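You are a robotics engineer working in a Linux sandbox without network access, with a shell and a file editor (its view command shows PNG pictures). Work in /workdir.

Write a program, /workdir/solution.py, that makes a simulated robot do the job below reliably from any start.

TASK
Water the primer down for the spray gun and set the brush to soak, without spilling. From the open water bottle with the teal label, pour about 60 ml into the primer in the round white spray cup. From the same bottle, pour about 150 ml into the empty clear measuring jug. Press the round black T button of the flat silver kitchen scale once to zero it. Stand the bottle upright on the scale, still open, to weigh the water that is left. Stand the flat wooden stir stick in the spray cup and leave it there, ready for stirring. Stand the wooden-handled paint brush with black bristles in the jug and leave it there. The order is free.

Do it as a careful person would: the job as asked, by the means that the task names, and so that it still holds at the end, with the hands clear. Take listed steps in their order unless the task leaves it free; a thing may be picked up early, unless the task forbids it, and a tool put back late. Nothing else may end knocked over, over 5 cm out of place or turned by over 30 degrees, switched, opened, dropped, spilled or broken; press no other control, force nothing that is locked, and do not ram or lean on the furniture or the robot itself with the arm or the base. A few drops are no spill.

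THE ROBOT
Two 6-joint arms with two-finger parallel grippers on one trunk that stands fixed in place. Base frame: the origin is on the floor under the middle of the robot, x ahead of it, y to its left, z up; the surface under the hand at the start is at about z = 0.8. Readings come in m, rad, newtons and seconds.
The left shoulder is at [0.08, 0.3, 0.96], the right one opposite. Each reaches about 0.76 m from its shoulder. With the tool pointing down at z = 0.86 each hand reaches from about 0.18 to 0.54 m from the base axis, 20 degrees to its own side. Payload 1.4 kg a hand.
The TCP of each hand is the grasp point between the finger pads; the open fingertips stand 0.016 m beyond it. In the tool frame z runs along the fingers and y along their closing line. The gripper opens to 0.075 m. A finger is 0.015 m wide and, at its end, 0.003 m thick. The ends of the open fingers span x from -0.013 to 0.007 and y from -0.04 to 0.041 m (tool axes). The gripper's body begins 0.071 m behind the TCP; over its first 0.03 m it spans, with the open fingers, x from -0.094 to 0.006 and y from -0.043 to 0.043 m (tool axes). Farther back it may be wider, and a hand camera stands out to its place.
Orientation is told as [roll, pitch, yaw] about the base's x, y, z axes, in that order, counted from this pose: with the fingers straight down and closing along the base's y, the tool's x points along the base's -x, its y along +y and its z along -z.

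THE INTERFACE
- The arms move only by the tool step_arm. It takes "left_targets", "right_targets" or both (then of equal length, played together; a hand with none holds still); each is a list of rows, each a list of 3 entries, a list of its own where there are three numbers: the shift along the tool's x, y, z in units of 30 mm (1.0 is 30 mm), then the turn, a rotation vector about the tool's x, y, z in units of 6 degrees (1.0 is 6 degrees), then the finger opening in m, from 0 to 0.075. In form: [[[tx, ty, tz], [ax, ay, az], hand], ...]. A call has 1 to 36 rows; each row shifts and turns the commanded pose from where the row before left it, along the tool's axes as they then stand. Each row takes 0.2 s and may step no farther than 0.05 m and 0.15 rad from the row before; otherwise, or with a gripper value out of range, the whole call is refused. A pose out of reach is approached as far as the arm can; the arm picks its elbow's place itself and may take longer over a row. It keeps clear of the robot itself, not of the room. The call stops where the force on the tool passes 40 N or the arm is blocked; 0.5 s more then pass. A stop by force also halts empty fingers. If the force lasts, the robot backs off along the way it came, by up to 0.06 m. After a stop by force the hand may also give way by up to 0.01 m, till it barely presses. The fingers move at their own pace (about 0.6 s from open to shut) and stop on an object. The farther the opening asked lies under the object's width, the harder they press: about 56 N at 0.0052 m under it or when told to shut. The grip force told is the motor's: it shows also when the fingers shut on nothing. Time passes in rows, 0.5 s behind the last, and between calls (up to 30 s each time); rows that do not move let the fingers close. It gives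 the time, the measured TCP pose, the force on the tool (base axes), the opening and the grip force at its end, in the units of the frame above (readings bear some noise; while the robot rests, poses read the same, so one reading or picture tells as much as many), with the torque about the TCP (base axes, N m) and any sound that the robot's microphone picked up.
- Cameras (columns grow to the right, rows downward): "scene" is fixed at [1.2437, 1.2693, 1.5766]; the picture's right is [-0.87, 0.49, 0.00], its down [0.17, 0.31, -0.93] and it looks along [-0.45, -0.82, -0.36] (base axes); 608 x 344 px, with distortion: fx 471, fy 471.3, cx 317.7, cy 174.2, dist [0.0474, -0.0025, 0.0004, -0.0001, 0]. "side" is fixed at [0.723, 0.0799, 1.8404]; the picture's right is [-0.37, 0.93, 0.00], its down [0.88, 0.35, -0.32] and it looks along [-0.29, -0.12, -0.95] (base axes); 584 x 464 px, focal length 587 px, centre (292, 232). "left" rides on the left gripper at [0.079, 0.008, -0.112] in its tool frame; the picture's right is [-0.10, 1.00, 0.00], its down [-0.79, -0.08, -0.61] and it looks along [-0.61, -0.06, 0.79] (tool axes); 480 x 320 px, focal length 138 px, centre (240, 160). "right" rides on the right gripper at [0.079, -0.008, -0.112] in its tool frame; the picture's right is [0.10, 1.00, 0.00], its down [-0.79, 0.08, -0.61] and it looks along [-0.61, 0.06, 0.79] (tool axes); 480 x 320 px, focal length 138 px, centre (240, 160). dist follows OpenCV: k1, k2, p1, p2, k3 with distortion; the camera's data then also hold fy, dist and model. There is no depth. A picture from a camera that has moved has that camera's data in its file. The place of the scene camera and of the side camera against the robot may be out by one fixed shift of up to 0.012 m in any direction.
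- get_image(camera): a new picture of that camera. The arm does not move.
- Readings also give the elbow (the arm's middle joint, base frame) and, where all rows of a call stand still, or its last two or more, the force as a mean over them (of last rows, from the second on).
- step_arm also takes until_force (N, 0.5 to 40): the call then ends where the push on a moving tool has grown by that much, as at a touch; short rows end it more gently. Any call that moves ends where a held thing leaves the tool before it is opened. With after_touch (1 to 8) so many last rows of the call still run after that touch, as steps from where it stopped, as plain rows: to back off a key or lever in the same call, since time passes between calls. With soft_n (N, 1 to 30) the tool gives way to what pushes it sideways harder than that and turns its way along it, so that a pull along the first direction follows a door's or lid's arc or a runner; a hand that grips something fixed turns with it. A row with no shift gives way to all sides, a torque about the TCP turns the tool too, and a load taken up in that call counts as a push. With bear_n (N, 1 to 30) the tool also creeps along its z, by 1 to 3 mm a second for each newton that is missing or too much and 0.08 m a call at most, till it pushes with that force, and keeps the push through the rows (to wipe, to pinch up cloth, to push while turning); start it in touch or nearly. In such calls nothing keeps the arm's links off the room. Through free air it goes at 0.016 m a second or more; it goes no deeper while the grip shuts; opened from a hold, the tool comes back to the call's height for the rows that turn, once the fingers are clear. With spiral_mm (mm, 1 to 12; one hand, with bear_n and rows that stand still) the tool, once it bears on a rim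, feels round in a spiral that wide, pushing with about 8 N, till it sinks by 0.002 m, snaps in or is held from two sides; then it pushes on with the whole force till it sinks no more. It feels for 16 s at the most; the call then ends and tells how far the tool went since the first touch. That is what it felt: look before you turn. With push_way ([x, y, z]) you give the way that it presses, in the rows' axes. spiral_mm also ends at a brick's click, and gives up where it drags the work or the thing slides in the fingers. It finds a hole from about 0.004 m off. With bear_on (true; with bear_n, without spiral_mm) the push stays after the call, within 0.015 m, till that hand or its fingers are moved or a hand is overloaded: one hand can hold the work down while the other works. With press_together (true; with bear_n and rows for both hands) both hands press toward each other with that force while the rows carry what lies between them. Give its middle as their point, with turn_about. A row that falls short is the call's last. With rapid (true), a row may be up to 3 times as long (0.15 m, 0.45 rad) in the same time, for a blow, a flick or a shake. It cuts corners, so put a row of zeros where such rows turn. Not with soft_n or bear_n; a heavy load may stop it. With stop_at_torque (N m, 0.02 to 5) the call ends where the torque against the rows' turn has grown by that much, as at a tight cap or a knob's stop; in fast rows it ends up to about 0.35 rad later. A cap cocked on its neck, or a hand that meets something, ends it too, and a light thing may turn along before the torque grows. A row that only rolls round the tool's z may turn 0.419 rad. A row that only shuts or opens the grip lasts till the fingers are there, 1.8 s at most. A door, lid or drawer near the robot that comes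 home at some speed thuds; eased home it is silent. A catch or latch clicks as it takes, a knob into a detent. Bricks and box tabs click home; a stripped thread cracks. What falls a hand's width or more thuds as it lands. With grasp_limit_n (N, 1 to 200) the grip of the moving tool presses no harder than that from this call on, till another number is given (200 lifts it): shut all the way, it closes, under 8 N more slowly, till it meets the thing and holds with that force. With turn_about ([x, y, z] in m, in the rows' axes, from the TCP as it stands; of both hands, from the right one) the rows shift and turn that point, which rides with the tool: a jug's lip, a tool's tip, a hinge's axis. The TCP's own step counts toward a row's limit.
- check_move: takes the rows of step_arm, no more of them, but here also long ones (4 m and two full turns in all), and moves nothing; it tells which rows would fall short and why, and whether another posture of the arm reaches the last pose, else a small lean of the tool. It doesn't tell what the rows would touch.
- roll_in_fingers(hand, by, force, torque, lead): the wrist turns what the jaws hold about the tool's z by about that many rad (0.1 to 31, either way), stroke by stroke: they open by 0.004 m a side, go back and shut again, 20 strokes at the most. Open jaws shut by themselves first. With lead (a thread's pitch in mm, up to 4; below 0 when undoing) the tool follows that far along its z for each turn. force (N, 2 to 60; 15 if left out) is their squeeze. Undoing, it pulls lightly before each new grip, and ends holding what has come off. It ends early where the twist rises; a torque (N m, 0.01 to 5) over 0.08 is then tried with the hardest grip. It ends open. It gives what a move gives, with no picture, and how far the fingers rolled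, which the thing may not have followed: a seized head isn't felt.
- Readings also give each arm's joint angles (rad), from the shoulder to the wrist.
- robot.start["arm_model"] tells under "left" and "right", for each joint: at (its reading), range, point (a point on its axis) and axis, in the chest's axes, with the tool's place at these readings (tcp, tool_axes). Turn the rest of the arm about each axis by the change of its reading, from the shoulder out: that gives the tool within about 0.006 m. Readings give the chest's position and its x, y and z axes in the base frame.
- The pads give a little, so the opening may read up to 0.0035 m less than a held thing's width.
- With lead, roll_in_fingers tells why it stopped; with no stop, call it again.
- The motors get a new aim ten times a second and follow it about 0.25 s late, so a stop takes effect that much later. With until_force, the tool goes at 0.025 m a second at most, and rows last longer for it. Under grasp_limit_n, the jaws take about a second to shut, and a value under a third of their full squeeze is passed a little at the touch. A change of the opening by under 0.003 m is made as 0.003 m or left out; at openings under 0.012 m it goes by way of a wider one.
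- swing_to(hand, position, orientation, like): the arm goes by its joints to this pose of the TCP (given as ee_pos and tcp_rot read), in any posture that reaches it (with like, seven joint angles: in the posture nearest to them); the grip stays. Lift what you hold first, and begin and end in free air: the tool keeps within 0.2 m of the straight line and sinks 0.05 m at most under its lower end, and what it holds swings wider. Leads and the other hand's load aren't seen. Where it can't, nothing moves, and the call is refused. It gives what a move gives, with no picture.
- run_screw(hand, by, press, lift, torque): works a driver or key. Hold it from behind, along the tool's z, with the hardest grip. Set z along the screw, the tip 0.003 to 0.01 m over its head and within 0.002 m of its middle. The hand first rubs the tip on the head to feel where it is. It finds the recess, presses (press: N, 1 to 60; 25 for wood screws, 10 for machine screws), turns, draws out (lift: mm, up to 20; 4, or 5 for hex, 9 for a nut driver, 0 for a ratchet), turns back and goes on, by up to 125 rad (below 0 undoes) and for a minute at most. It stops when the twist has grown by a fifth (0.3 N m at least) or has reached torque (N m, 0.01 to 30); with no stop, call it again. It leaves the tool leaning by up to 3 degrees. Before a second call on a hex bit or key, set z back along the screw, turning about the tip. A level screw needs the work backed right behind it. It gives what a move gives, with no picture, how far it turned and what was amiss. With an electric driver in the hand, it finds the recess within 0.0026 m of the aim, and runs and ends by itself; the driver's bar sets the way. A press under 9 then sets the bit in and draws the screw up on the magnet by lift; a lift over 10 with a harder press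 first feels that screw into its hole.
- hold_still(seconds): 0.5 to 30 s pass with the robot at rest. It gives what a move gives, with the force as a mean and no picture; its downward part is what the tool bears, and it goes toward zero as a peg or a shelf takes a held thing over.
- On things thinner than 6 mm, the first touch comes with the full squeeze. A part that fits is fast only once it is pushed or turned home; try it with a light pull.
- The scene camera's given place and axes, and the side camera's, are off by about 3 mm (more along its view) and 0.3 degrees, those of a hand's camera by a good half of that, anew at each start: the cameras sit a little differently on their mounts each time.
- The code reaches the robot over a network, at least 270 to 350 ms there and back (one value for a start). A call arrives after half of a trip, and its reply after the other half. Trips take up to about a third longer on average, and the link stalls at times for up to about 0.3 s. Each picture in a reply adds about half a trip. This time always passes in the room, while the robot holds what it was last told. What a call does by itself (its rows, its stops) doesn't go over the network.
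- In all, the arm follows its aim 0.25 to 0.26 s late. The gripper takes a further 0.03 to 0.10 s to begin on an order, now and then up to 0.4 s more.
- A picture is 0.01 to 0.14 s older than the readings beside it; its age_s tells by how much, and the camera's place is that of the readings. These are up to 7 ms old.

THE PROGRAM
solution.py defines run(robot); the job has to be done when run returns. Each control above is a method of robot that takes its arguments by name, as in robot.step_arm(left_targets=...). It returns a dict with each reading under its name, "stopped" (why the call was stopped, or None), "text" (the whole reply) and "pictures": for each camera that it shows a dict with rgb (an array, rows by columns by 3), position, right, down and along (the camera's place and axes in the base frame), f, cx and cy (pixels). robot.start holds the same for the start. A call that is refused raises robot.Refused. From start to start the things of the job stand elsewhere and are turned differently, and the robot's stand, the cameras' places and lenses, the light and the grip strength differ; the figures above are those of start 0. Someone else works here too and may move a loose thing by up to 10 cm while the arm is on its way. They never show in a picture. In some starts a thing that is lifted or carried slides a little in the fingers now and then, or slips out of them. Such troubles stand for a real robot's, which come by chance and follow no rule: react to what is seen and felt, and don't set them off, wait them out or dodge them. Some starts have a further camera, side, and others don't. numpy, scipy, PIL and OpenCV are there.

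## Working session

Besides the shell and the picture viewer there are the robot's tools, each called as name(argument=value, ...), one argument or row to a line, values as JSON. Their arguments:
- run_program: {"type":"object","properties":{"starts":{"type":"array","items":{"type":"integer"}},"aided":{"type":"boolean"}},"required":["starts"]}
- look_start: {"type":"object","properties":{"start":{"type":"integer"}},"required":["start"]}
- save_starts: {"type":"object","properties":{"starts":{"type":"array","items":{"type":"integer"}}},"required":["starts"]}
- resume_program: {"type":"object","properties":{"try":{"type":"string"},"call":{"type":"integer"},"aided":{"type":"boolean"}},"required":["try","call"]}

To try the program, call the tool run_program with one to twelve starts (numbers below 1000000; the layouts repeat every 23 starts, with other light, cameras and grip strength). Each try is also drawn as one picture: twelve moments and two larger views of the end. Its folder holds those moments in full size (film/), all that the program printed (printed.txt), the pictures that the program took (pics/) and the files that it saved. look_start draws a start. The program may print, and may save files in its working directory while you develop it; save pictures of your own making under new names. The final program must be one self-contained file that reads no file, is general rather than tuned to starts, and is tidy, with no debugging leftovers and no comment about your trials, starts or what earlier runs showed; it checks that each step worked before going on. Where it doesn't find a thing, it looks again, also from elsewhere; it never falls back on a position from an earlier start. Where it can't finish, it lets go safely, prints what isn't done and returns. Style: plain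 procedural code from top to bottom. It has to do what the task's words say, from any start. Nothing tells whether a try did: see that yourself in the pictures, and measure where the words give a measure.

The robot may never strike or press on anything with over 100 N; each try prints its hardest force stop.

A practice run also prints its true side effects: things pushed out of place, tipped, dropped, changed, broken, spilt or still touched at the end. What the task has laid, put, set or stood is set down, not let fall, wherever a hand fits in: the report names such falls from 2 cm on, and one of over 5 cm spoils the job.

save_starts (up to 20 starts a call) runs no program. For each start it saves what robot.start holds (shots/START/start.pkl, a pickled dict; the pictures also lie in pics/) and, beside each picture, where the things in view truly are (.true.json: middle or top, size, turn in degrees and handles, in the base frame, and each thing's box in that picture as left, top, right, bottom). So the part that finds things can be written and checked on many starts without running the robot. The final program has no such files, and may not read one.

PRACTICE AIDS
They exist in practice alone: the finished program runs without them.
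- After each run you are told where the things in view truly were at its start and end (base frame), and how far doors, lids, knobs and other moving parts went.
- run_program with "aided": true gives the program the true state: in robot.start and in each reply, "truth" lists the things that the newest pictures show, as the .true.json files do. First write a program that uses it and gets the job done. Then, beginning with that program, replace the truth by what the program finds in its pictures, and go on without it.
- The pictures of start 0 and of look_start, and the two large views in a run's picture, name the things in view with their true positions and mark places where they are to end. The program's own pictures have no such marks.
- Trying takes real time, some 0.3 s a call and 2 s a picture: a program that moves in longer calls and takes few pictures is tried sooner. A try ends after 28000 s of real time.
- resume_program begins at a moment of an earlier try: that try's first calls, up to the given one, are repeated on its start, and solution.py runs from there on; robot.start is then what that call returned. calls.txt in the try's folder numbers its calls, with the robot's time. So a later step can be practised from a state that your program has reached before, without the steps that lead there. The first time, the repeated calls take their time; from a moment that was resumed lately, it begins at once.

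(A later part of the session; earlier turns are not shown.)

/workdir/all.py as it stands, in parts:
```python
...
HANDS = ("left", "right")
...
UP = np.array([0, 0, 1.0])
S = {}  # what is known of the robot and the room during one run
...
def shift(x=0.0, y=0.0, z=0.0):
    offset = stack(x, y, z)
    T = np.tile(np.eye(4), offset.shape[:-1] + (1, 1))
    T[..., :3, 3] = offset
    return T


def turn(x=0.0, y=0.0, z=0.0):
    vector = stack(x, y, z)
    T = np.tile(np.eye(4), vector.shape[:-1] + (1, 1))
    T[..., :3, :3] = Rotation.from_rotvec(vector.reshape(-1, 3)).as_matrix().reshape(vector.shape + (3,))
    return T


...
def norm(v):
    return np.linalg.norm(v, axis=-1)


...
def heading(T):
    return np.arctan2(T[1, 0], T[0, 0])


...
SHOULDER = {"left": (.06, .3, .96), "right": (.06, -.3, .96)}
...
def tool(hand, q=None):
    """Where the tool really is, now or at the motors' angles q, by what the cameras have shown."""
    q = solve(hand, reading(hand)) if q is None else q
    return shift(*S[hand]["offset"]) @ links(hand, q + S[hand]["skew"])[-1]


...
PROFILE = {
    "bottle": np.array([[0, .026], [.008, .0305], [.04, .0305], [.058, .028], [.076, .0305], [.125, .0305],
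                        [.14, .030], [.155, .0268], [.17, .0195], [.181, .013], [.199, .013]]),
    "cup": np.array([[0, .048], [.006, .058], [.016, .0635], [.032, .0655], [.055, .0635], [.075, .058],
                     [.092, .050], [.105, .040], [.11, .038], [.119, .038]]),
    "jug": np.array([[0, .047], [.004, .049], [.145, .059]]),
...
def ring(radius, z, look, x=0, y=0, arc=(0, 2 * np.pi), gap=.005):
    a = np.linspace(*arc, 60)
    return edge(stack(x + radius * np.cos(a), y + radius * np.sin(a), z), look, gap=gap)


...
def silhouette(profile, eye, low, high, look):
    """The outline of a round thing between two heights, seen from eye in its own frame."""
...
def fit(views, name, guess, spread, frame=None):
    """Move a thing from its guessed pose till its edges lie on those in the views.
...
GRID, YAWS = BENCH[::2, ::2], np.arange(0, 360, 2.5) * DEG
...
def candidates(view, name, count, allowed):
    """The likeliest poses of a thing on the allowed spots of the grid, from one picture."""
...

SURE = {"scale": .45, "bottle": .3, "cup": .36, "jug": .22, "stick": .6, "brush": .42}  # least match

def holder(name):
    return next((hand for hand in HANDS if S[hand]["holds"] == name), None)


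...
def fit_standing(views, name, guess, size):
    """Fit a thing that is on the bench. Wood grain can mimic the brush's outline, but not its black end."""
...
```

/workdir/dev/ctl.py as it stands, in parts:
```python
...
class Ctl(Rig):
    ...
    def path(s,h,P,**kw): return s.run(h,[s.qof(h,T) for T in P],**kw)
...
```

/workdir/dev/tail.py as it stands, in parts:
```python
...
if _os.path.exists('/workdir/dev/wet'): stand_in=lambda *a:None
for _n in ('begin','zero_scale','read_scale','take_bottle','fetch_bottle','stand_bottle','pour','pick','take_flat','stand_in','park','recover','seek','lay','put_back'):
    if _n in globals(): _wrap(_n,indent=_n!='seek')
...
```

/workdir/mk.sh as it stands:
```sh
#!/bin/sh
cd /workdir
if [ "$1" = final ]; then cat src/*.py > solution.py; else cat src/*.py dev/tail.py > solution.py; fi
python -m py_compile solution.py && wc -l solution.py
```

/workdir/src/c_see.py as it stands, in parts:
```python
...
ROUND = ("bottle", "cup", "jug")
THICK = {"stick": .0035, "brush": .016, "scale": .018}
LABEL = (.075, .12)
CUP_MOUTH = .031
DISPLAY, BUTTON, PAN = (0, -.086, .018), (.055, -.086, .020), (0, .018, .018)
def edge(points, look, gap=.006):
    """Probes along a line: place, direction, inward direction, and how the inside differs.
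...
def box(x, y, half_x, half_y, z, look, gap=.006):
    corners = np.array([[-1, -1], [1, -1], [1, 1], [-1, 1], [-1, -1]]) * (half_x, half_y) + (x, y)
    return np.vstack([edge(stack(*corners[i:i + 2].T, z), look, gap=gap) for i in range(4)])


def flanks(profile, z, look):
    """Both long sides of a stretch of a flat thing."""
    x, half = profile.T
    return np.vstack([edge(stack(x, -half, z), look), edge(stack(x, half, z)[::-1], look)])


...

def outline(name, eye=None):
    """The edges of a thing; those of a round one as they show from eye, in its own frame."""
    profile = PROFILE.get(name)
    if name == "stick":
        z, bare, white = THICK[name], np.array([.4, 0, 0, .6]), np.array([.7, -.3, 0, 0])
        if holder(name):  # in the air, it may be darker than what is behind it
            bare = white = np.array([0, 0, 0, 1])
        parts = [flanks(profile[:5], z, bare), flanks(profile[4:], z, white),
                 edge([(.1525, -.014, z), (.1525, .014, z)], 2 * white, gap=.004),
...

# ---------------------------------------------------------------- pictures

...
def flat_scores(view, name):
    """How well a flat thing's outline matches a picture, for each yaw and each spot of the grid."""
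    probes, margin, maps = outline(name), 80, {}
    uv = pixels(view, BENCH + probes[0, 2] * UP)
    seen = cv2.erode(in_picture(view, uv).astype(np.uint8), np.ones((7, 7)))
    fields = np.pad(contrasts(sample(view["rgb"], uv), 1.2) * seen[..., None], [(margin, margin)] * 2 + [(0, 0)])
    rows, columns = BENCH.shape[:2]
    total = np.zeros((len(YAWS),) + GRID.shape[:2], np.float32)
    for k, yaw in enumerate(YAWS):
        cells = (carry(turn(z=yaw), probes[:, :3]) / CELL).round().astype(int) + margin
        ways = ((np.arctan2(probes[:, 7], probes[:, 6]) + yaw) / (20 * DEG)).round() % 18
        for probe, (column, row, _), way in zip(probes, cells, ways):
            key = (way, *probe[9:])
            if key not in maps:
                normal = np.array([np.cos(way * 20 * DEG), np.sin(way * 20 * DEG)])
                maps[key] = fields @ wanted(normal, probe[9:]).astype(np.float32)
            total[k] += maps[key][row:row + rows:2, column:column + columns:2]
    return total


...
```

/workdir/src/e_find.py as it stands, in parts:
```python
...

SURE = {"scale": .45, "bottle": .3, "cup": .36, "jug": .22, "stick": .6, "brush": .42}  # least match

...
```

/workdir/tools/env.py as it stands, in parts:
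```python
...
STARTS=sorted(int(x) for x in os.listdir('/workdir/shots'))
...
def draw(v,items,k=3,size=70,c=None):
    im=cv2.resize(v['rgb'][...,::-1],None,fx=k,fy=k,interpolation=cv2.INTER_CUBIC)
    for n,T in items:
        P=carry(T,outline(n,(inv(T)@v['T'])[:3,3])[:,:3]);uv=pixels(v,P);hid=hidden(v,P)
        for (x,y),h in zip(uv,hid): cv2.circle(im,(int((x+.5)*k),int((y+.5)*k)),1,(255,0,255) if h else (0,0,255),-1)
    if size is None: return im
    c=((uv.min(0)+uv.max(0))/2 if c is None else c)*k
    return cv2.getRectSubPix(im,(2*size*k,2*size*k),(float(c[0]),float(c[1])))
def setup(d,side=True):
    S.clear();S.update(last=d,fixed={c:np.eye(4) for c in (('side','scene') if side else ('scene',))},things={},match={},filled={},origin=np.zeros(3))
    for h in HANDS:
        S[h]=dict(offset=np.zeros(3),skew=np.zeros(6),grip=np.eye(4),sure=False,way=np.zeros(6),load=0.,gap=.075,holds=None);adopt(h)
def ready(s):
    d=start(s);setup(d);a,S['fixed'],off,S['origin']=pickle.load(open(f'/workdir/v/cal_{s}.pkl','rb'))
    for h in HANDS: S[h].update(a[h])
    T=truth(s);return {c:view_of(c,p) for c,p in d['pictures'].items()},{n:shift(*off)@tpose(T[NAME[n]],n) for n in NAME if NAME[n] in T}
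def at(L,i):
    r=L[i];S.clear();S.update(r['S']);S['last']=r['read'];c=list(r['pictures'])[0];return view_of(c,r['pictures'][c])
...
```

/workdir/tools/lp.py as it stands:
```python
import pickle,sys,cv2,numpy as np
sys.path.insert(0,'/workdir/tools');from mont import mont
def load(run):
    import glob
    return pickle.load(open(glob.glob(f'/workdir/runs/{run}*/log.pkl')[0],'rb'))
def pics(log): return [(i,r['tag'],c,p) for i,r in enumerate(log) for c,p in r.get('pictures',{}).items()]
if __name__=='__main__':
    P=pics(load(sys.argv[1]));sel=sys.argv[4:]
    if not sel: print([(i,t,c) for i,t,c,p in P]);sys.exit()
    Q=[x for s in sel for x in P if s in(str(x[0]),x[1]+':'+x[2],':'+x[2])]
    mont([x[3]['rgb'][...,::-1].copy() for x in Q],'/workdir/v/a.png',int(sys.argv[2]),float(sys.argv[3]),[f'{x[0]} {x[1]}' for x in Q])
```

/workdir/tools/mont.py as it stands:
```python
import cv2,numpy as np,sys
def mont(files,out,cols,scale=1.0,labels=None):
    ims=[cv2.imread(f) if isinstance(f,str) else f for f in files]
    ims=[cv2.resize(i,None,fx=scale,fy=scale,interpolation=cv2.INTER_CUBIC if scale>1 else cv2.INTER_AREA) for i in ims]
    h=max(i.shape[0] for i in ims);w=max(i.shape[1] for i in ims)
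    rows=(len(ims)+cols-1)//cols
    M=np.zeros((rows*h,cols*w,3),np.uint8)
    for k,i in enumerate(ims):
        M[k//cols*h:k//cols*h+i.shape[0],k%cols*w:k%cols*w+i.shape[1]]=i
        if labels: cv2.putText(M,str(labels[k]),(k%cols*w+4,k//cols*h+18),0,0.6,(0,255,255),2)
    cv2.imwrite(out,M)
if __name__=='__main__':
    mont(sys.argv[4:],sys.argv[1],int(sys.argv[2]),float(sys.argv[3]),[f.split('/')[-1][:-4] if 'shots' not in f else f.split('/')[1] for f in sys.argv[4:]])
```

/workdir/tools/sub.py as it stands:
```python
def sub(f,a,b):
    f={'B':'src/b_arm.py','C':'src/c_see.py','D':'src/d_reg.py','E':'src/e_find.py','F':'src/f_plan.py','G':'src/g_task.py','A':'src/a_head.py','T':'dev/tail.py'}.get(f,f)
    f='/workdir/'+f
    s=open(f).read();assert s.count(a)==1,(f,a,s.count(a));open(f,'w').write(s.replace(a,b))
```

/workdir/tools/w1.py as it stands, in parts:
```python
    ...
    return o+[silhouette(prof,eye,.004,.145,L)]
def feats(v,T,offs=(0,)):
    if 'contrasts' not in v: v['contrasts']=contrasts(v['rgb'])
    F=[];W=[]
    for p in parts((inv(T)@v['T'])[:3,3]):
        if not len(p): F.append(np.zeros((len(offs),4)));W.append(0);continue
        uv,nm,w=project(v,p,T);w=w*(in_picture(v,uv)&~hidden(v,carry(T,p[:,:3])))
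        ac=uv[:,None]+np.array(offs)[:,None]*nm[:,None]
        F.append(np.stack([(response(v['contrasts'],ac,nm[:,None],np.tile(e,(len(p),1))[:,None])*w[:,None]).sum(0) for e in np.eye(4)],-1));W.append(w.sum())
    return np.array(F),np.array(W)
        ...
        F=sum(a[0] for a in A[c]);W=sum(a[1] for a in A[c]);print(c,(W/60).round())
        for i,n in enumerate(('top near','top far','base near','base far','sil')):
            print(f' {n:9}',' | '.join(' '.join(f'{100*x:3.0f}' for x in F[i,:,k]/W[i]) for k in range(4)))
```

```bash
cd /workdir && cat > /tmp/e5.py <<'E'
import sys
sys.path.insert(0,'tools'); from sub import sub
sub('C','''    elif name == "jug":
        parts = [ring(.059, .145, (-.5, 0, 0, .5)), ring(.046, .003, (.3, 0, 0, .4)),
                 silhouette(profile, eye, .004, .145, (-.2, 0, 0, .8))]
''','''    elif name == "jug":  # the more of its walls one looks through, the darker and greyer the bench is
        near, half = np.arctan2(eye[1], eye[0]), np.arccos(min(.069 * eye[2] / np.hypot(*eye[:2]), .99))
        front, back = (near - half, near + half), (near + half, near + 2 * np.pi - half)
        steep = np.clip(2 * eye[2] / norm(eye) - 1.1, -.2, .5)
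        parts = [ring(.059, .145, (steep, 0, 0, .5), arc=front), ring(.059, .145, (-steep, 0, 0, .5), arc=back),
                 ring(.049, .003, (-.6, 0, 0, .3), arc=front), ring(.0475, .003, (.5, -.6, 0, .3), arc=back),
                 silhouette(profile + (0, .0007), eye, .004, .145, (-.4, -.2, 0, .5))]
''')
E
python /tmp/e5.py; cat > tools/w2.py <<'E'
from env import *
n=sys.argv[2];R=[]
for s in [s for s in STARTS if os.path.exists(f'/workdir/v/cal_{s}.pkl')][int(sys.argv[1])::2]:
    V,true=ready(s);V=[V['side'],V['scene']];S['things']={}
    al=np.min([norm(GRID-SHOULDER[h]) for h in HANDS],0)<.84
    t,q,_=fit_standing(V,n,true[n],.005);C=candidates(V[0],n,4,al);F=[fit_standing(V,n,g,.005) for g in C]
    ok=[norm((f[0]-t)[:2,3])<.012 for f in F];rank=ok.index(True) if any(ok) else 9
    ph=max([f[1] for f,o in zip(F,ok) if not o and f[2]>30]+[0]);R.append((q,ph,q-ph,rank,norm((t-true[n])[:2,3])*1e3))
    if rank or q-ph<.12: print(s,np.round(R[-1],2),flush=True)
print(np.percentile(np.array(R),[0,5,50,95,100],axis=0).T.round(2))
E
(python tools/w2.py 0 jug > /tmp/o0 2>&1 & python tools/w2.py 1 jug > /tmp/o1 2>&1; wait); cat /tmp/o0 /tmp/o1
```

```text
/workdir/all.py:332: RuntimeWarning: divide by zero encountered in scalar divide
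  near, half = np.arctan2(eye[1], eye[0]), np.arccos(min(.069 * eye[2] / np.hypot(*eye[:2]), .99))
[[0.39 0.41 0.49 0.57 0.6 ]
 [0.08 0.1  0.16 0.21 0.26]
 [0.15 0.21 0.34 0.42 0.47]
 [0.   0.   0.   0.   0.  ]
 [1.02 1.2  2.92 4.12 4.81]]
/workdir/all.py:332: RuntimeWarning: divide by zero encountered in scalar divide
  near, half = np.arctan2(eye[1], eye[0]), np.arccos(min(.069 * eye[2] / np.hypot(*eye[:2]), .99))
[[0.33 0.4  0.49 0.57 0.58]
 [0.09 0.12 0.17 0.23 0.25]
 [0.15 0.22 0.32 0.4  0.42]
 [0.   0.   0.   0.   0.  ]
 [1.04 1.07 3.06 4.22 4.64]]
```

```bash
cd /workdir && python - <<'E'
import sys
sys.path.insert(0,'tools'); from sub import sub
sub('C','''np.arccos(min(.069 * eye[2] / np.hypot(*eye[:2]), .99))''','''np.arccos(.99 / max(14 * norm(eye[:2]) / eye[2], 1))''')
sub('E','"jug": .22','"jug": .3')
s=open('tools/w1.py').read()
a=s.index('prof=');b=s.index('def feats')
s=s[:a]+'''prof=PROFILE['cup']
def parts(eye):
    near=np.arctan2(eye[1],eye[0]);far=near+np.pi;L=(0,0,0,0);h=np.pi/2
    return [ring(.031,.119,L,arc=(near-h,near+h)),ring(.031,.119,L,arc=(far-h,far+h)),ring(.038,.119,L,arc=(near-1.4,near+1.4)),ring(.038,.119,L,arc=(far-1.4,far+1.4)),ring(.061,.01,L,arc=(far+2.2,far+4.1)),silhouette(prof,eye,0,.119,L)]
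'''+s[b:]
s=s.replace("'jug'","'cup'").replace("('top near','top far','base near','base far','sil')","('mouth n','mouth f','lip n','lip f','base','sil')")
open('tools/w3.py','w').write(s)
E
(python tools/w3.py > /tmp/o0 2>&1 & python tools/w2.py 1 cup > /tmp/o1 2>&1; wait); cat /tmp/o0 /tmp/o1
```

```text
side [13. 12. 14. 14. 14. 13.]
 mouth n    39  -8 -75 -92 -57  -4  19 | -23 -12  -6   3  17  24  21 |  -7  -9 -17 -18  -7   4   8 |  52  37  65  84  46  11   6
 mouth f    34 -23 -82 -90 -49   2  20 | -12  -0   7  14  21  20  16 |   7  -1 -13 -15  -5   5   8 |  45  38  73  80  37   8   4
 lip n      -8  -5  20  44  30 -33 -85 | -17 -27 -34 -29 -18  -9  -4 | -10 -14 -14  -9  -6 -12 -18 |  -3   9  29  51  47  42  74
 lip f      19  23  41  47  14 -54 -91 | -26 -26 -24 -16  -4   5  11 | -15 -10  -1   8   7  -5 -14 |  13  17  37  50  37  50  82
 base       48  89  89  56  22  11  13 | -37 -53 -50 -33 -14  -5  -2 | -44 -59 -52 -31 -15 -10  -7 |  53  99  96  47   8  -1  -1
 sil        24  63  82  64  24  -6 -13 | -45 -67 -71 -53 -27 -10  -3 | -43 -60 -59 -38 -16  -8  -8 |  30  76 101  72  30  17  21
scene [ 9.  9. 10. 10. 13. 32.]
 mouth n    34  18 -10 -22 -14  -2   1 | -18 -13  -8  -2   3   8   8 | -15 -19 -18 -13  -6   0   5 |  32  38  37  25  10   4   4
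 mouth f    50  64  63  42  17   1   0 | -48 -53 -50 -39 -22  -5   1 | -30 -35 -33 -25 -16 -10  -7 |  53  70  68  48  24   9   5
 lip n      18  28  28  13  -6 -17 -14 | -21 -19 -15 -10  -6  -3   2 |  -5  -8 -14 -18 -17 -11  -5 |   4  15  22  30  32  23  10
 lip f      11  28  56  77  68  34   7 | -20 -36 -50 -58 -54 -38 -15 | -13 -23 -35 -42 -37 -25 -13 |  14  28  60  86  75  43  16
 base       47  72  75  63  48  39  33 | -47 -41 -26 -11  -1   4   6 | -41 -37 -24 -12  -3   1   3 |  57  71  64  43  25  17  12
 sil        25  49  63  58  39  21  11 | -39 -55 -61 -52 -35 -20 -11 | -37 -47 -48 -38 -23 -12  -7 |  29  57  73  61  35  16   8
[[0.36 0.45 0.54 0.65 0.68]
 [0.11 0.14 0.24 0.31 0.33]
 [0.17 0.2  0.32 0.4  0.45]
 [0.   0.   0.   0.   0.  ]
 [0.01 0.01 0.24 1.42 2.93]]
```

```bash
cd /workdir && cat > /tmp/e6.py <<'E'
import sys
sys.path.insert(0,'tools'); from sub import sub
s=open('src/c_see.py').read()
a=s.index('def outline(');b=s.index('# ---------------------------------------------------------------- pictures')
s=s[:a]+'''def flat_outline(name):
    profile, z = PROFILE.get(name), THICK[name]
    if name == "stick":
        bare, white = np.array([.4, 0, 0, .6]), np.array([.7, -.3, 0, 0])
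        if holder(name):  # in the air, it may be darker than what is behind it
            bare = white = np.array([0, 0, 0, 1])
        parts = [flanks(profile[:5], z, bare), flanks(profile[4:], z, white),
                 edge([(.1525, -.014, z), (.1525, .014, z)], 2 * white, gap=.004),
                 edge([(.017, .014, z), (.017, -.014, z)], (0, -1.5, 0, 0), gap=.004),
                 edge([(-.1525, .014, z), (-.1525, -.014, z)], 2 * bare, gap=.004)]
    elif name == "brush":
        z = .011
        parts = [flanks(profile[:8], z, (0, .2, 0, .8)), flanks(profile[7:9], z, (0, -.3, 0, .7)),
                 flanks(profile[8:], z, (-1, 0, 0, 0)),
                 edge([(.11, -.025, z), (.11, .025, z)], (-1, 0, 0, 0)),
                 edge([(.052, .025, z), (.052, -.025, z)], (-1, 0, 0, 0)),
                 edge([(.014, .024, z), (.014, -.024, z)], (0, -1.5, 0, 0))]
    else:
        sides = box(0, 0, .085, .11, z, (0, 0, 0, .6), gap=.01)
        parts = [sides[(abs(sides[:, 0]) < .07) | (abs(sides[:, 1]) < .095)],
                 box(*DISPLAY[:2], .03, .012, z, (0, 0, 1, 0)),
                 ring(.009, z + .001, (-1.5, 0, 0, 0), *BUTTON[:2], gap=.004)]
    return np.vstack(parts)


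def round_outline(name, eye):
    """The edges of a round thing as they show from eye, in its own frame."""
    profile, near = PROFILE[name], np.arctan2(eye[1], eye[0])
    steep = np.clip(2 * eye[2] / norm(eye) - 1.1, 0, .5)  # some edges show well only from above

    def front(half):
        return near - half, near + half

    def back(half):
        return near + np.pi - half, near + np.pi + half

    if name == "cup":
        white = (.5, -.3, 0, .2)
        parts = [ring(CUP_MOUTH, .119, (-1.2 * steep, 0, 0, .4)), ring(.038, .119, white, arc=back(1.4)),
                 ring(.0635, .013, white, arc=front(.95)), silhouette(profile + (0, .0007), eye, 0, .119, white)]
    elif name == "jug":  # the more of its walls one looks through, the darker and greyer the bench is
        half = np.arccos(.99 / max(14 * norm(eye[:2]) / abs(eye[2]), 1))
        parts = [ring(.059, .145, (steep, 0, 0, .5), arc=front(half)),
                 ring(.059, .145, (-steep, 0, 0, .5), arc=back(np.pi - half)),
                 ring(.049, .003, (-.6, 0, 0, .3), arc=front(half)),
                 ring(.0475, .003, (.5, -.6, 0, .3), arc=back(np.pi - half)),
                 silhouette(profile + (0, .0007), eye, .004, .145, (-.4, -.2, 0, .5))]
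    else:
        teal, clear = (0, -1.3, .4, .3), (-.2, -.3, 0, .5)
        if norm(eye) < .5:  # from close by, the glancing light eats the outermost rim
            profile = profile - (0, .0018)
        parts = [silhouette(profile, eye, *LABEL, teal), silhouette(profile, eye, .004, LABEL[0], clear),
                 silhouette(profile, eye, LABEL[1], .199, clear), ring(.013, .199, (0, 0, 0, .7), gap=.004),
                 ring(.028, .003, clear, arc=front(1.4))]
        for z, way in zip(LABEL, (1, -1)):
            band = ring(.0305, z, teal, arc=front(1.2))
            band[:, 6:9] = (0, 0, .004 * way)
            parts.append(band)
    return np.vstack(parts)


def outline(name, eye):
    return round_outline(name, eye) if name in ROUND else flat_outline(name)


'''+s[b:]
s=s.replace('probes, margin, maps = outline(name), 80, {}','probes, margin, maps = flat_outline(name), 80, {}')
open('src/c_see.py','w').write(s)
E
python /tmp/e6.py; (for n in cup jug bottle; do python tools/w2.py 0 $n; done > /tmp/o0 2>&1 & for n in cup jug bottle; do python tools/w2.py 1 $n; done > /tmp/o1 2>&1; wait); cat /tmp/o0 /tmp/o1 | tr -d '\n' | sed 's/\]\]/]]\n/g'
```

```text
Still running in the background as job /tmp/bash_jobs.1000/922d35c30b3d (pid 11585).
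```

```bash
cat /tmp/bash_jobs.1000/922d35c30b3d/stdout; cd /workdir; cat tools/dry.py | head -60
```

```text
[[0.4  0.55 0.64 0.72 0.75] [0.13 0.15 0.26 0.33 0.34] [0.26 0.27 0.38 0.48 0.5 ] [0.   0.   0.   0.   0.  ] [0.01 0.01 0.92 1.24 2.49]]
[[0.39 0.41 0.5  0.58 0.6 ] [0.1  0.12 0.16 0.22 0.26] [0.17 0.22 0.35 0.42 0.48] [0.   0.   0.   0.   0.  ] [0.99 1.21 2.93 4.1  4.8 ]]
[[0.41 0.43 0.54 0.6  0.61] [0.05 0.09 0.17 0.24 0.26] [0.2  0.25 0.37 0.49 0.55] [0.   0.   0.   0.   0.  ] [0.73 0.92 2.73 5.3  5.91]]
[[0.48 0.52 0.65 0.73 0.79] [0.14 0.16 0.25 0.32 0.35] [0.23 0.28 0.4  0.5  0.54] [0.   0.   0.   0.   0.  ] [0.   0.01 0.97 1.79 3.38]]
[[0.34 0.4  0.49 0.57 0.57] [0.09 0.12 0.17 0.23 0.25] [0.16 0.22 0.32 0.4  0.41] [0.   0.   0.   0.   0.  ] [1.06 1.08 3.07 4.28 4.66]]
57 [0.43 0.19 0.24 1.   3.16][[0.43 0.44 0.55 0.61 0.64] [0.09 0.1  0.17 0.23 0.24] [0.23 0.27 0.39 0.47 0.54] [0.   0.   0.   0.   1.  ] [0.08 1.49 3.17 5.54 6.15]]
# kinematic dry run of the whole job on true layouts
from env import *
import traceback
log=[];cur=['']
def fake_follow(hand,path,gap=None,load=None,**o):
    if (path<LOW-.02).any() or (path>HIGH+.02).any(): raise Trouble('reach '+str(path.min(0).round(2))+str(path.max(0).round(2)))
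    a=S[hand];a['q']=path[-1];a['gap']=a['gap'] if gap is None else np.ravel(gap)[-1]
    Q=np.stack([path,solve(hand,shift(*-S['origin'])@tool(hand,path))]).reshape(-1,6);M.append(np.minimum(Q-LOW,HIGH-Q).min(0))
    T=links(hand,path[-1])[-1];a['command']=T
    T=shift(z=max(0,TABLE-(tool(hand,path[-1])@(0,0,TIP,1))[2]))@T
    S['last']={**S['last'],hand+'_ee_pos':T[:3,3],hand+'_tcp_rot':Rotation.from_matrix((T@DOWN)[:3,:3]).as_euler('xyz'),'text':'click',hand+'_opening':a['gap'] or W[0]}
W=[.055];g=[0];M=[]
class R:
    Refused=KeyError
    def swing_to(s,**k): return S['last']

_ch=cheapest
def ch(cost,*r,**k):
    v,c=_ch(cost,*r,**k);log.append((sys._getframe(1).f_code.co_name if sys._getframe(1).f_code.co_name!='plan' else sys._getframe(2).f_code.co_name,v,c));return v,c
_shut=shut
def sh(hand,name,force,widths): W[0]=np.mean(widths);_shut(hand,name,force,widths)
G.update(follow=fake_follow,cheapest=ch,shut=sh,look=lambda c:{},fixed_views=lambda:[],survey=lambda v:[],sight=lambda *a:None,check_hold=lambda *a:None,seek=lambda *a:(None,0),
  fit=lambda *a:(None,),read_display=lambda *a:round(g[0]))
_pour=pour
def po(v):
    _pour(v)
    if S['pouring']: g[0]-=round(S['pouring'][1])
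G['pour']=po
def synth(s):
    r=np.random.default_rng(s);_,T=ready(s%23);off=T['scale'][:3,3]-tpose(truth(s%23)['kitchen scale'],'scale')[:3,3]
    while True:
        sc=np.array([r.choice([.44,.49,.54,.59]),r.choice([.13,.18,.23,.28,.33])]);u=r.uniform
        P=dict(bottle=(u(.15,.30),u(-.23,-.02)),cup=(u(-.05,.085),u(-.225,-.17)),jug=(u(-.01,.085),u(-.475,-.345)),stick=(u(-.17,-.09),u(-.285,-.15)))
        d=lambda a,b:norm(np.subtract(P[a],P[b]))
        yaw=r.choice([-90,90])+np.clip(r.normal(0,10),-25,25)
        N={n:shift(*sc+p,TABLE)for n,p in P.items()};N['stick']=N['stick']@turn(z=yaw*DEG)
        for n in('scale','brush'): N[n]=shift(*sc-(T['scale'][:2,3]))@T[n]@shift(z=-off[2])
        S['things']=N;F=placed(N['stick'],filling('stick'))
        if .63<norm(sc+P['bottle']-(.08,.3))<.745 and d('bottle','cup')>.115 and d('cup','jug')>.155 and d('bottle','jug')>.12 and min(room(n,F) for n in('cup','jug','scale','brush'))>.005 and F[:,0].min()>sc[0]-.2: break
    print('   ',s,sc,{n:np.round(p,3).tolist() for n,p in P.items()},round(yaw),round(norm(sc+P['bottle']-(.08,.3)),3))
    return {n:shift(*off)@p for n,p in N.items()}
verbose='-v' in sys.argv
for s in [int(x) for x in sys.argv[1:] if x[0]!='-']:
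    if s>=1000: things=synth(s)
    else: _,things=ready(s)
    S.update(things=things,doubted={},robot=R(),clicked=False,poured=dict.fromkeys(WANTED,0),pouring=None,bias=0.,match=dict.fromkeys(NAME,1));g[0]=346;log.clear();M.clear();t0=time.time();o=''
    if '-f' in sys.argv: things['bottle']=things['scale']@shift(*PAN)
    for h in HANDS: G['glide'](h,shift(z=.1)@target(h),.03);G['park'](h)
    for f in (G['zero_scale'],G['share_water'],lambda:G['stand_in']('stick','cup'),lambda:G['stand_in']('brush','jug'))[2*('-f' in sys.argv):]:
        try: f()
        except Trouble as e: o+=f' TROUBLE {e} in {[x.name for x in traceback.extract_tb(sys.exc_info()[2])][-4:-1]}';[S[h].update(holds=None) for h in HANDS];[G['adopt'](h) for h in HANDS]
    if verbose:
        for n,v,c in log: print('  ',n,v.round(3) if len(v)<9 else '',round(c,2))
    K={};k=0
    while k<len(log):
        n=log[k][0];m={'best_hold':2,'best_move':4}.get(n,1);j=min(range(k,k+m),key=lambda j:log[j][2]);K.setdefault(n,[]).append(log[j][2])
        if n=='best_move': o+=f' mv{j-k}{log[j][1].round(2)}'
        if n=='take_bottle' and len(K[n])==1 and log[j][2]>.5: o+=f' bot{log[j][1].round(3)}'
        k+=m
    print(s,s%23,' '.join(f'{n[:9]}:{max(c):.1f}' if n[:4]!='best' else f'{n[5:]}:{np.round(c,1)}' for n,c in K.items() if n not in('read_scale',)),'min',np.min(M,0)[2:].round(2),o,f'{time.time()-t0:.0f}s',flush=True)
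```

```bash
cd /workdir && sed -i 's/"bottle": .3, "cup": .36/"bottle": .33, "cup": .38/' src/e_find.py && cat > tools/w4.py <<'E'
from env import *
import re
R={}
for f in sorted(glob.glob('/workdir/runs/043_start*'))+sorted(glob.glob('/workdir/runs/039_start*')):
    L=pickle.load(open(f+'/log.pkl','rb'));t=open(f+'/out.txt').read()
    cam=lambda j:list(L[j]['pictures'])[0] if j<len(L) and L[j]['tag']=='get_image' else None
    for j in range(16,len(L)-1):
        if cam(j)=='side' and cam(j+1)=='scene':
            V=[at(L,j),at(L,j+1)]
            for n in ROUND:
                if n in S['filled'].values() or n not in S['things']: continue
                if holder(n):
                    if j%3: continue
                    T=tool('left')@S['left']['grip'];p,q,w=fit([{**v,'loads':[]} for v in V],n,T,(.005,.005,.005,.03,.03,0));k='held'
                else: T=S['things'][n];p,q,w=fit_standing(V,n,T,.004);k=n
                if w>=40: R.setdefault(k,[]).append((q,norm((p-T)[:2,3])*1e3,w,int(f[-4:]),j))
    for j in map(int,re.findall(r'fit bottle left(\d+) ',t)):
        v=at(L,j)
        if holder('bottle'): continue
        T=S['things']['bottle'];m=shift(*T[:3,3]+.1*UP)@turn(z=heading(tool('left')@turn(y=-np.pi/2)))
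        p,q,w=fit([v],'bottle',T,(.0015,.004,.004,.008,.008,0),m);R.setdefault('sight',[]).append((q,norm((p-T)[:2,3])*1e3,w,int(f[-4:]),j))
for k in R:
    A=np.array(R[k]);print(k,len(A),np.percentile(A[:,:2],[0,2,10,50,90,100],axis=0).T.round(2).tolist(),A[np.argsort(A[:,0])[:3]][:,2:].astype(int).tolist())
E
(SRC=/tmp/src_v3 python tools/w4.py > /tmp/o0 2>&1 & python tools/w4.py > /tmp/o1 2>&1; wait); cat /tmp/o0; echo; cat /tmp/o1
```

```text
bottle 205 [[0.03, 0.46, 0.49, 0.58, 0.62, 0.68], [0.0, 0.0, 0.0, 0.02, 4.65, 16.53]] [[209, 4682, 26], [196, 4636, 59], [228, 4613, 19]]
cup 274 [[0.28, 0.38, 0.42, 0.51, 0.66, 0.72], [0.0, 0.0, 0.0, 0.02, 1.21, 7.38]] [[85, 4607, 67], [95, 4607, 101], [126, 4632, 101]]
jug 332 [[0.29, 0.31, 0.33, 0.41, 0.51, 0.56], [0.0, 0.0, 0.0, 0.01, 1.09, 5.55]] [[204, 4626, 18], [126, 4628, 67], [204, 4626, 237]]
held 47 [[0.33, 0.38, 0.41, 0.46, 0.54, 0.61], [0.12, 0.53, 1.44, 3.78, 7.21, 10.48]] [[188, 4728, 39], [94, 4607, 162], [108, 4607, 141]]
sight 128 [[0.39, 0.42, 0.5, 0.57, 0.64, 0.73], [0.21, 0.43, 0.94, 2.27, 4.55, 11.42]] [[165, 4626, 125], [163, 4626, 159], [161, 4626, 56]]

bottle 205 [[0.01, 0.46, 0.48, 0.56, 0.62, 0.67], [0.0, 0.0, 0.01, 0.05, 4.5, 16.52]] [[191, 4682, 26], [177, 4636, 59], [196, 4613, 19]]
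cup 274 [[0.34, 0.45, 0.51, 0.62, 0.73, 0.83], [0.0, 0.0, 0.01, 0.05, 1.21, 7.02]] [[79, 4607, 67], [89, 4607, 101], [87, 4607, 166]]
jug 332 [[0.23, 0.3, 0.36, 0.46, 0.54, 0.66], [0.0, 0.02, 0.66, 2.02, 4.28, 6.42]] [[133, 4628, 102], [198, 4628, 239], [125, 4628, 67]]
held 47 [[0.31, 0.39, 0.41, 0.46, 0.55, 0.61], [0.28, 0.61, 1.45, 4.12, 6.99, 10.04]] [[164, 4728, 39], [89, 4607, 162], [98, 4613, 162]]
sight 128 [[0.4, 0.43, 0.5, 0.57, 0.64, 0.73], [0.24, 0.44, 0.95, 2.25, 4.51, 11.3]] [[158, 4626, 125], [157, 4626, 159], [154, 4626, 56]]
```

```bash
cd /workdir && cat > tools/w5.py <<'E'
from w1 import *
ims=[];A={};offs=np.arange(-3,3.1,1)
for f in sorted(glob.glob('/workdir/runs/043_start*'))+sorted(glob.glob('/workdir/runs/040_start*')):
    L=pickle.load(open(f+'/log.pkl','rb'))
    cam=lambda j:list(L[j]['pictures'])[0] if j<len(L) and L[j]['tag']=='get_image' else None
    J=[j for j in range(16,len(L)-1) if cam(j)=='side' and cam(j+1)=='scene' and L[j]['S']['poured']['cup']>50 and 'brush' not in L[j]['S']['filled']]
    j=J[0];V=[at(L,j),at(L,j+1)];T,q,w=fit_standing(V,'jug',S['things']['jug'],.004)
    for c,v in zip(('side','scene'),V): A.setdefault(c,[]).append(feats(v,T,offs))
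    print(f[-4:],round(q,2),end='; ')
    if f[-4:] in('4628','4626','4632','4650','4639','4622'): ims.append(np.vstack([draw(v,[('jug',T)],k=2,size=60) for v in V]))
cv2.imwrite('v/a.png',np.hstack(ims))
for c in A:
    F=sum(a[0] for a in A[c]);W=sum(a[1] for a in A[c]);print('\n',c)
    for i,n in enumerate(('top near','top far','base near','base far','sil')):
        print(f' {n:9}',' | '.join(' '.join(f'{100*x:3.0f}' for x in F[i,:,k]/W[i]) for k in (0,1,3)))
E
python tools/w5.py
```

```text
4607 0.47; 4613 0.46; 4618 0.37; 4623 0.53; 4626 0.4; 4628 0.3; 4632 0.47; 4639 0.42; 4645 0.41; 4650 0.48; 4601 0.53; 4606 0.4; 4607 0.46; 4608 0.42; 4609 0.44; 4610 0.41; 4615 0.55; 4617 0.39; 4619 0.4; 4620 0.52; 4621 0.41; 4622 0.37; 
 side
 top near  -32 -25   9  41  45  30  15 | -31 -45 -52 -45 -24  -1   7 |  29  44  59  69  48  17   5
 top far     1  -9 -34 -55 -61 -45 -20 | -23 -38 -36  -9  26  44  34 |   5  16  39  61  62  44  24
 base near -61 -75 -69 -43  -7  20  27 |   8  -0 -15 -27 -34 -30 -19 |  43  58  55  47  37  25  21
 base far   -8  37  63  56  29   9   1 | -77 -68 -44 -12  11  17  11 |  54  64  66  42  17   8   5
 sil       -18 -48 -72 -65 -28  15  35 | -15 -26 -33 -41 -45 -39 -26 |  13  34  58  61  43  33  27

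 scene
 top near   16  13  -3 -14 -12  -5  -3 |  -4   8  23  30  22   9  -1 |  16  28  38  36  20   8   5
 top far     7  18  38  46  33   8  -4 | -14 -22 -29 -28 -22 -12  -1 |   6  14  33  48  42  23   9
 base near -24 -16   5  23  24  12   1 | -14 -30 -42 -44 -35 -26 -23 |  37  48  52  42  28  13   8
 base far    7   5   4   3   1   0   2 |  -2  -1  -7 -13 -13 -10  -7 |  25  19  10   5   1  -3  -4
 sil        -7 -28 -45 -39  -6  33  47 | -12 -16 -23 -35 -47 -47 -33 |  -6  15  44  54  44  40  36
```

View /workdir/v/a.png

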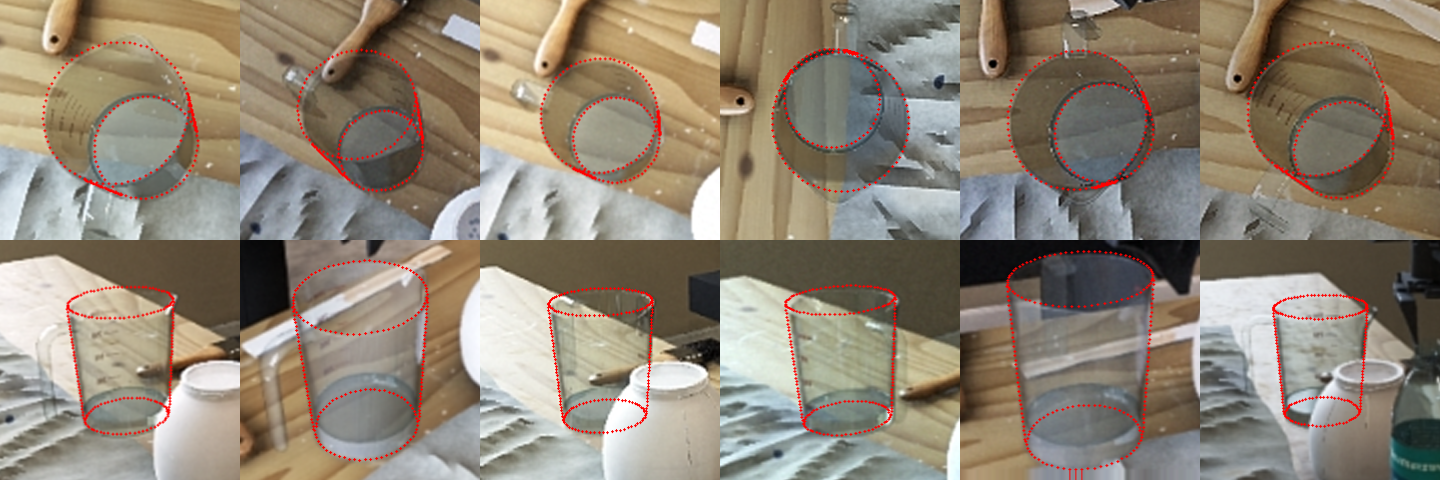

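```bash
cd /workdir && python - <<'E'
import sys
sys.path.insert(0,'tools'); from sub import sub
sub('C','''        half = np.arccos(.99 / max(14 * norm(eye[:2]) / abs(eye[2]), 1))
''','''        half, water = np.arccos(.99 / max(14 * norm(eye[:2]) / abs(eye[2]), 1)), .003 + S["poured"]["jug"] / 8000
''')
sub('C','''ring(.0475, .003, (.5, -.6, 0, .3), arc=back(np.pi - half))''','''ring(.0475, water, (.4, -.7, 0, .3), arc=back(np.pi - half))''')
s=open('tools/env.py').read();s=s.replace("filled={},origin=np.zeros(3))","filled={},origin=np.zeros(3),poured=dict(jug=0,cup=0))");open('tools/env.py','w').write(s)
E
(python tools/w5.py | head -1 > /tmp/o0 2>&1 & python tools/w4.py > /tmp/o1 2>&1; wait); cat /tmp/o0; grep jug /tmp/o1
```

```text
4607 0.51; 4613 0.52; 4618 0.45; 4623 0.61; 4626 0.44; 4628 0.37; 4632 0.54; 4639 0.47; 4645 0.46; 4650 0.53; 4601 0.63; 4606 0.51; 4607 0.51; 4608 0.49; 4609 0.48; 4610 0.49; 4615 0.61; 4617 0.47; 4619 0.47; 4620 0.58; 4621 0.49; 4622 0.44; 
jug 332 [[0.29, 0.36, 0.4, 0.49, 0.58, 0.66], [0.0, 0.01, 0.03, 1.53, 4.1, 6.49]] [[125, 4628, 67], [55, 4607, 257], [198, 4628, 76]]
```

```bash
cd /workdir && sed -i "s/'seek','lay','put_back')/'seek','lay','put_back','lookout')/" dev/tail.py && touch dev/noside && ./mk.sh && python tools/dry.py 0 5 | cut -c1-250
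```

```text
1657 solution.py
0 0 travel:1.6 zero_scal:0.3 take_bott:0.4 stand_bot:0.0 pour:4.9 hold:[ 9.2  0.1 12.7  0.4] move:[5.3 1.3] pick:1.6 stand_in:0.2 min [0.61 0.04 0.21 0.41]  mv1[-0.08 -0.08  0.05  0.31  0.   -0.08] mv2[ 0.03  0.02  0.21 -1.07  0.    0.05] 25s
5 5 travel:1.4 zero_scal:0.0 take_bott:1.5 stand_bot:0.1 pour:4.9 hold:[  0.  985.9   0.3] pick:0.2 stand_in:0.0 move:[1.2] min [0.57 0.07 0.19 0.4 ]  bot[-0.192  0.231  0.115] mv2[ 0.03 -0.2   0.21 -0.97  0.    0.04] 22s
```

run_program(
  starts=[4623,4618,4645,4626],
  aided=true,
)

```text
start 4623: the program ran to its end; ended at 886 s after 289 calls; force stops 0; side effects: none; picture: runs/045_start4623/film.png
truly, at the start (base frame, m): kitchen scale tare button middle [0.454, 0.125, 0.819], slid to -0.0 (shut 0.0, open 0.002); water bottle middle [0.704, 0.036, 0.9], turned -119.0 degrees; spray cup middle [0.532, 0.006, 0.859], turned -175.0 degrees; measuring jug middle [0.599, -0.176, 0.873], turned 6.0 degrees; kitchen scale pan top [0.558, 0.18, 0.818], turned -90.0 degrees; stir stick middle [0.42, -0.02, 0.802], turned -90.0 degrees; paint brush middle [0.419, -0.315, 0.808], turned -180.0 degrees; water bottle cap middle [0.41, 0.22, 0.805], turned -90.0 degrees; kitchen scale middle [0.54, 0.18, 0.809], turned -90.0 degrees
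truly, at the end (base frame, m): kitchen scale tare button middle [0.454, 0.125, 0.819], slid to -0.0 (shut 0.0, open 0.002); water bottle middle [0.562, 0.183, 0.918], turned -51.0 degrees; spray cup middle [0.532, 0.006, 0.859], turned -175.0 degrees; measuring jug middle [0.599, -0.176, 0.873], turned 7.0 degrees; kitchen scale pan top [0.558, 0.18, 0.818], turned -90.0 degrees; stir stick middle [0.576, 0.005, 0.935], turned 177.0 degrees; paint brush middle [0.605, -0.166, 0.902], turned -165.0 degrees; water bottle cap middle [0.41, 0.22, 0.805], turned -90.0 degrees; kitchen scale middle [0.54, 0.18, 0.809], turned -90.0 degrees
truly, parts that move: kitchen scale tare button slides from 0 (shut) to 2 (open) mm: -0 at the start, -0 to 2 on the way, -0 at the end
Mishap: the cup is not seen where it was
Mishap: the scale is not seen where it was
By the scale, the jug got 149 ml and the cup 59 ml.

start 4618: the program ran to its end; ended at 1279 s after 342 calls; force stops 0; side effects: none; picture: runs/045_start4618/film.png
truly, at the start (base frame, m): kitchen scale tare button middle [0.454, 0.275, 0.819], slid to -0.0 (shut 0.0, open 0.002); water bottle middle [0.776, 0.256, 0.9], turned 130.0 degrees; spray cup middle [0.493, 0.141, 0.859], turned 26.0 degrees; measuring jug middle [0.608, -0.044, 0.873], turned 176.0 degrees; kitchen scale pan top [0.558, 0.33, 0.818], turned -90.0 degrees; stir stick middle [0.373, 0.171, 0.802], turned -95.0 degrees; paint brush middle [0.419, -0.165, 0.808], turned -180.0 degrees; water bottle cap middle [0.41, 0.37, 0.805], turned -90.0 degrees; kitchen scale middle [0.54, 0.33, 0.809], turned -90.0 degrees
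truly, at the end (base frame, m): kitchen scale tare button middle [0.454, 0.275, 0.819], slid to -0.0 (shut 0.0, open 0.002); water bottle middle [0.576, 0.317, 0.918], turned 112.0 degrees; spray cup middle [0.493, 0.141, 0.859], turned 26.0 degrees; measuring jug middle [0.61, -0.044, 0.873], turned 177.0 degrees; kitchen scale pan top [0.558, 0.33, 0.818], turned -90.0 degrees; stir stick middle [0.532, 0.143, 0.932], turned -176.0 degrees; paint brush middle [0.652, -0.046, 0.901], turned -163.0 degrees; water bottle cap middle [0.41, 0.37, 0.805], turned -90.0 degrees; kitchen scale middle [0.54, 0.33, 0.809], turned -90.0 degrees
truly, parts that move: kitchen scale tare button slides from 0 (shut) to 2 (open) mm: -0 at the start, -0 to 2 on the way, -0 at the end
Mishap: the jug has been moved
Mishap: the bottle is not seen where it was
Mishap: the scale cannot be read
Mishap: the scale cannot be read
Mishap: the scale cannot be read
Mishap: the scale cannot be read
Mishap: the scale cannot be read
Mishap: the scale cannot be read
Mishap: the scale cannot be read
Not done: pouring and weighing the water
By the scale, the jug got 0 ml and the cup 0 ml.

start 4645: the program ran to its end; ended at 1107 s after 339 calls; force stops 0; side effects: none; picture: runs/045_start4645/film.png
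truly, at the start (base frame, m): kitchen scale tare button middle [0.504, 0.125, 0.819], slid to -0.0 (shut 0.0, open 0.002); water bottle middle [0.765, 0.062, 0.9], turned 140.0 degrees; spray cup middle [0.6, -0.022, 0.859], turned -87.0 degrees; measuring jug middle [0.624, -0.197, 0.872], turned -15.0 degrees; kitchen scale pan top [0.608, 0.18, 0.818], turned -90.0 degrees; stir stick middle [0.469, -0.099, 0.802], turned 77.0 degrees; paint brush middle [0.469, -0.315, 0.808], turned -180.0 degrees; water bottle cap middle [0.46, 0.22, 0.805], turned -90.0 degrees; kitchen scale middle [0.59, 0.18, 0.809], turned -90.0 degrees
truly, at the end (base frame, m): kitchen scale tare button middle [0.504, 0.125, 0.819], slid to -0.0 (shut 0.0, open 0.002); water bottle middle [0.611, 0.177, 0.917], turned 124.0 degrees; spray cup middle [0.6, -0.022, 0.859], turned -87.0 degrees; measuring jug middle [0.624, -0.197, 0.872], turned -15.0 degrees; kitchen scale pan top [0.608, 0.18, 0.818], turned -90.0 degrees; stir stick middle [0.641, -0.007, 0.936], turned -162.0 degrees; paint brush middle [0.632, -0.163, 0.91], turned -132.0 degrees; water bottle cap middle [0.46, 0.22, 0.805], turned -90.0 degrees
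truly, parts that move: kitchen scale tare button slides from 0 (shut) to 2 (open) mm: -0 at the start, -0 to 2 on the way, -0 at the end; gun battery latch turns from 0 (shut) to 45 (open) degrees: -0 at the start, -0 to -0 on the way, -0 at the end
Mishap: the jug is not seen where it was
Mishap: the cup is not seen where it was
Mishap: the scale is not seen where it was
Mishap: the brush is not seen where it was
By the scale, the jug got 147 ml and the cup 57 ml.

start 4626: the program ran to its end; ended at 4618 s after 900 calls; force stops 0; side effects: jug tipped; jug was pushed out of place; picture: runs/045_start4626/film.png
truly, at the start (base frame, m): kitchen scale tare button middle [0.404, 0.175, 0.819], slid to -0.0 (shut 0.0, open 0.002); water bottle middle [0.697, 0.063, 0.9], turned 111.0 degrees; spray cup middle [0.543, 0.034, 0.86], turned -18.0 degrees; measuring jug middle [0.568, -0.154, 0.873], turned 2.0 degrees; kitchen scale pan top [0.508, 0.23, 0.818], turned -90.0 degrees; stir stick middle [0.37, 0.03, 0.802], turned -90.0 degrees; paint brush middle [0.369, -0.265, 0.808], turned -180.0 degrees; water bottle cap middle [0.36, 0.27, 0.805], turned -90.0 degrees; kitchen scale middle [0.49, 0.23, 0.809], turned -90.0 degrees
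truly, at the end (base frame, m): kitchen scale tare button middle [0.404, 0.175, 0.819], slid to -0.0 (shut 0.0, open 0.002); water bottle middle [0.697, 0.063, 0.9], turned 111.0 degrees; spray cup middle [0.543, 0.034, 0.86], turned -18.0 degrees; measuring jug middle [0.461, -0.507, 0.848], turned -80.0 degrees; kitchen scale pan top [0.508, 0.23, 0.818], turned -90.0 degrees; stir stick middle [0.564, 0.072, 0.936], turned -119.0 degrees; paint brush middle [0.369, -0.265, 0.808], turned -180.0 degrees; water bottle cap middle [0.36, 0.27, 0.805], turned -90.0 degrees; kitchen scale middle [0.49, 0.23, 0.809], turned -90.0 degrees
truly, parts that move: kitchen scale tare button slides from 0 (shut) to 2 (open) mm: -0 at the start, -0 to 1.7 on the way, -0 at the end
Mishap: the jug is nowhere to be seen
Mishap: the jug is nowhere to be seen
Mishap: the jug is nowhere to be seen
Mishap: the jug is nowhere to be seen
Mishap: the jug is nowhere to be seen
Mishap: the jug is nowhere to be seen
Mishap: the jug is nowhere to be seen
Mishap: the jug is nowhere to be seen
Not done: pouring and weighing the water
Mishap: the jug is nowhere to be seen
Mishap: the jug is nowhere to be seen
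Mishap: the jug is nowhere to be seen
Mishap: the jug is nowhere to be seen
Mishap: the jug is nowhere to be seen
Mishap: the jug is nowhere to be seen
Mishap: the jug is nowhere to be seen
Mishap: the jug is nowhere to be seen
Not done: standing the brush in the jug
Mishap: no room to fetch the bottle
Mishap: no room to fetch the bottle
Mishap: no room to fetch the bottle
Mishap: no room to fetch the bottle
Mishap: no room to fetch the bottle
Mishap: no room to fetch the bottle
Mishap: no room to fetch the bottle
Mishap: no room to fetch the bottle
Not done: leaving the bottle on the scale
By the scale, the jug got 0 ml and the cup 0 ml.
```

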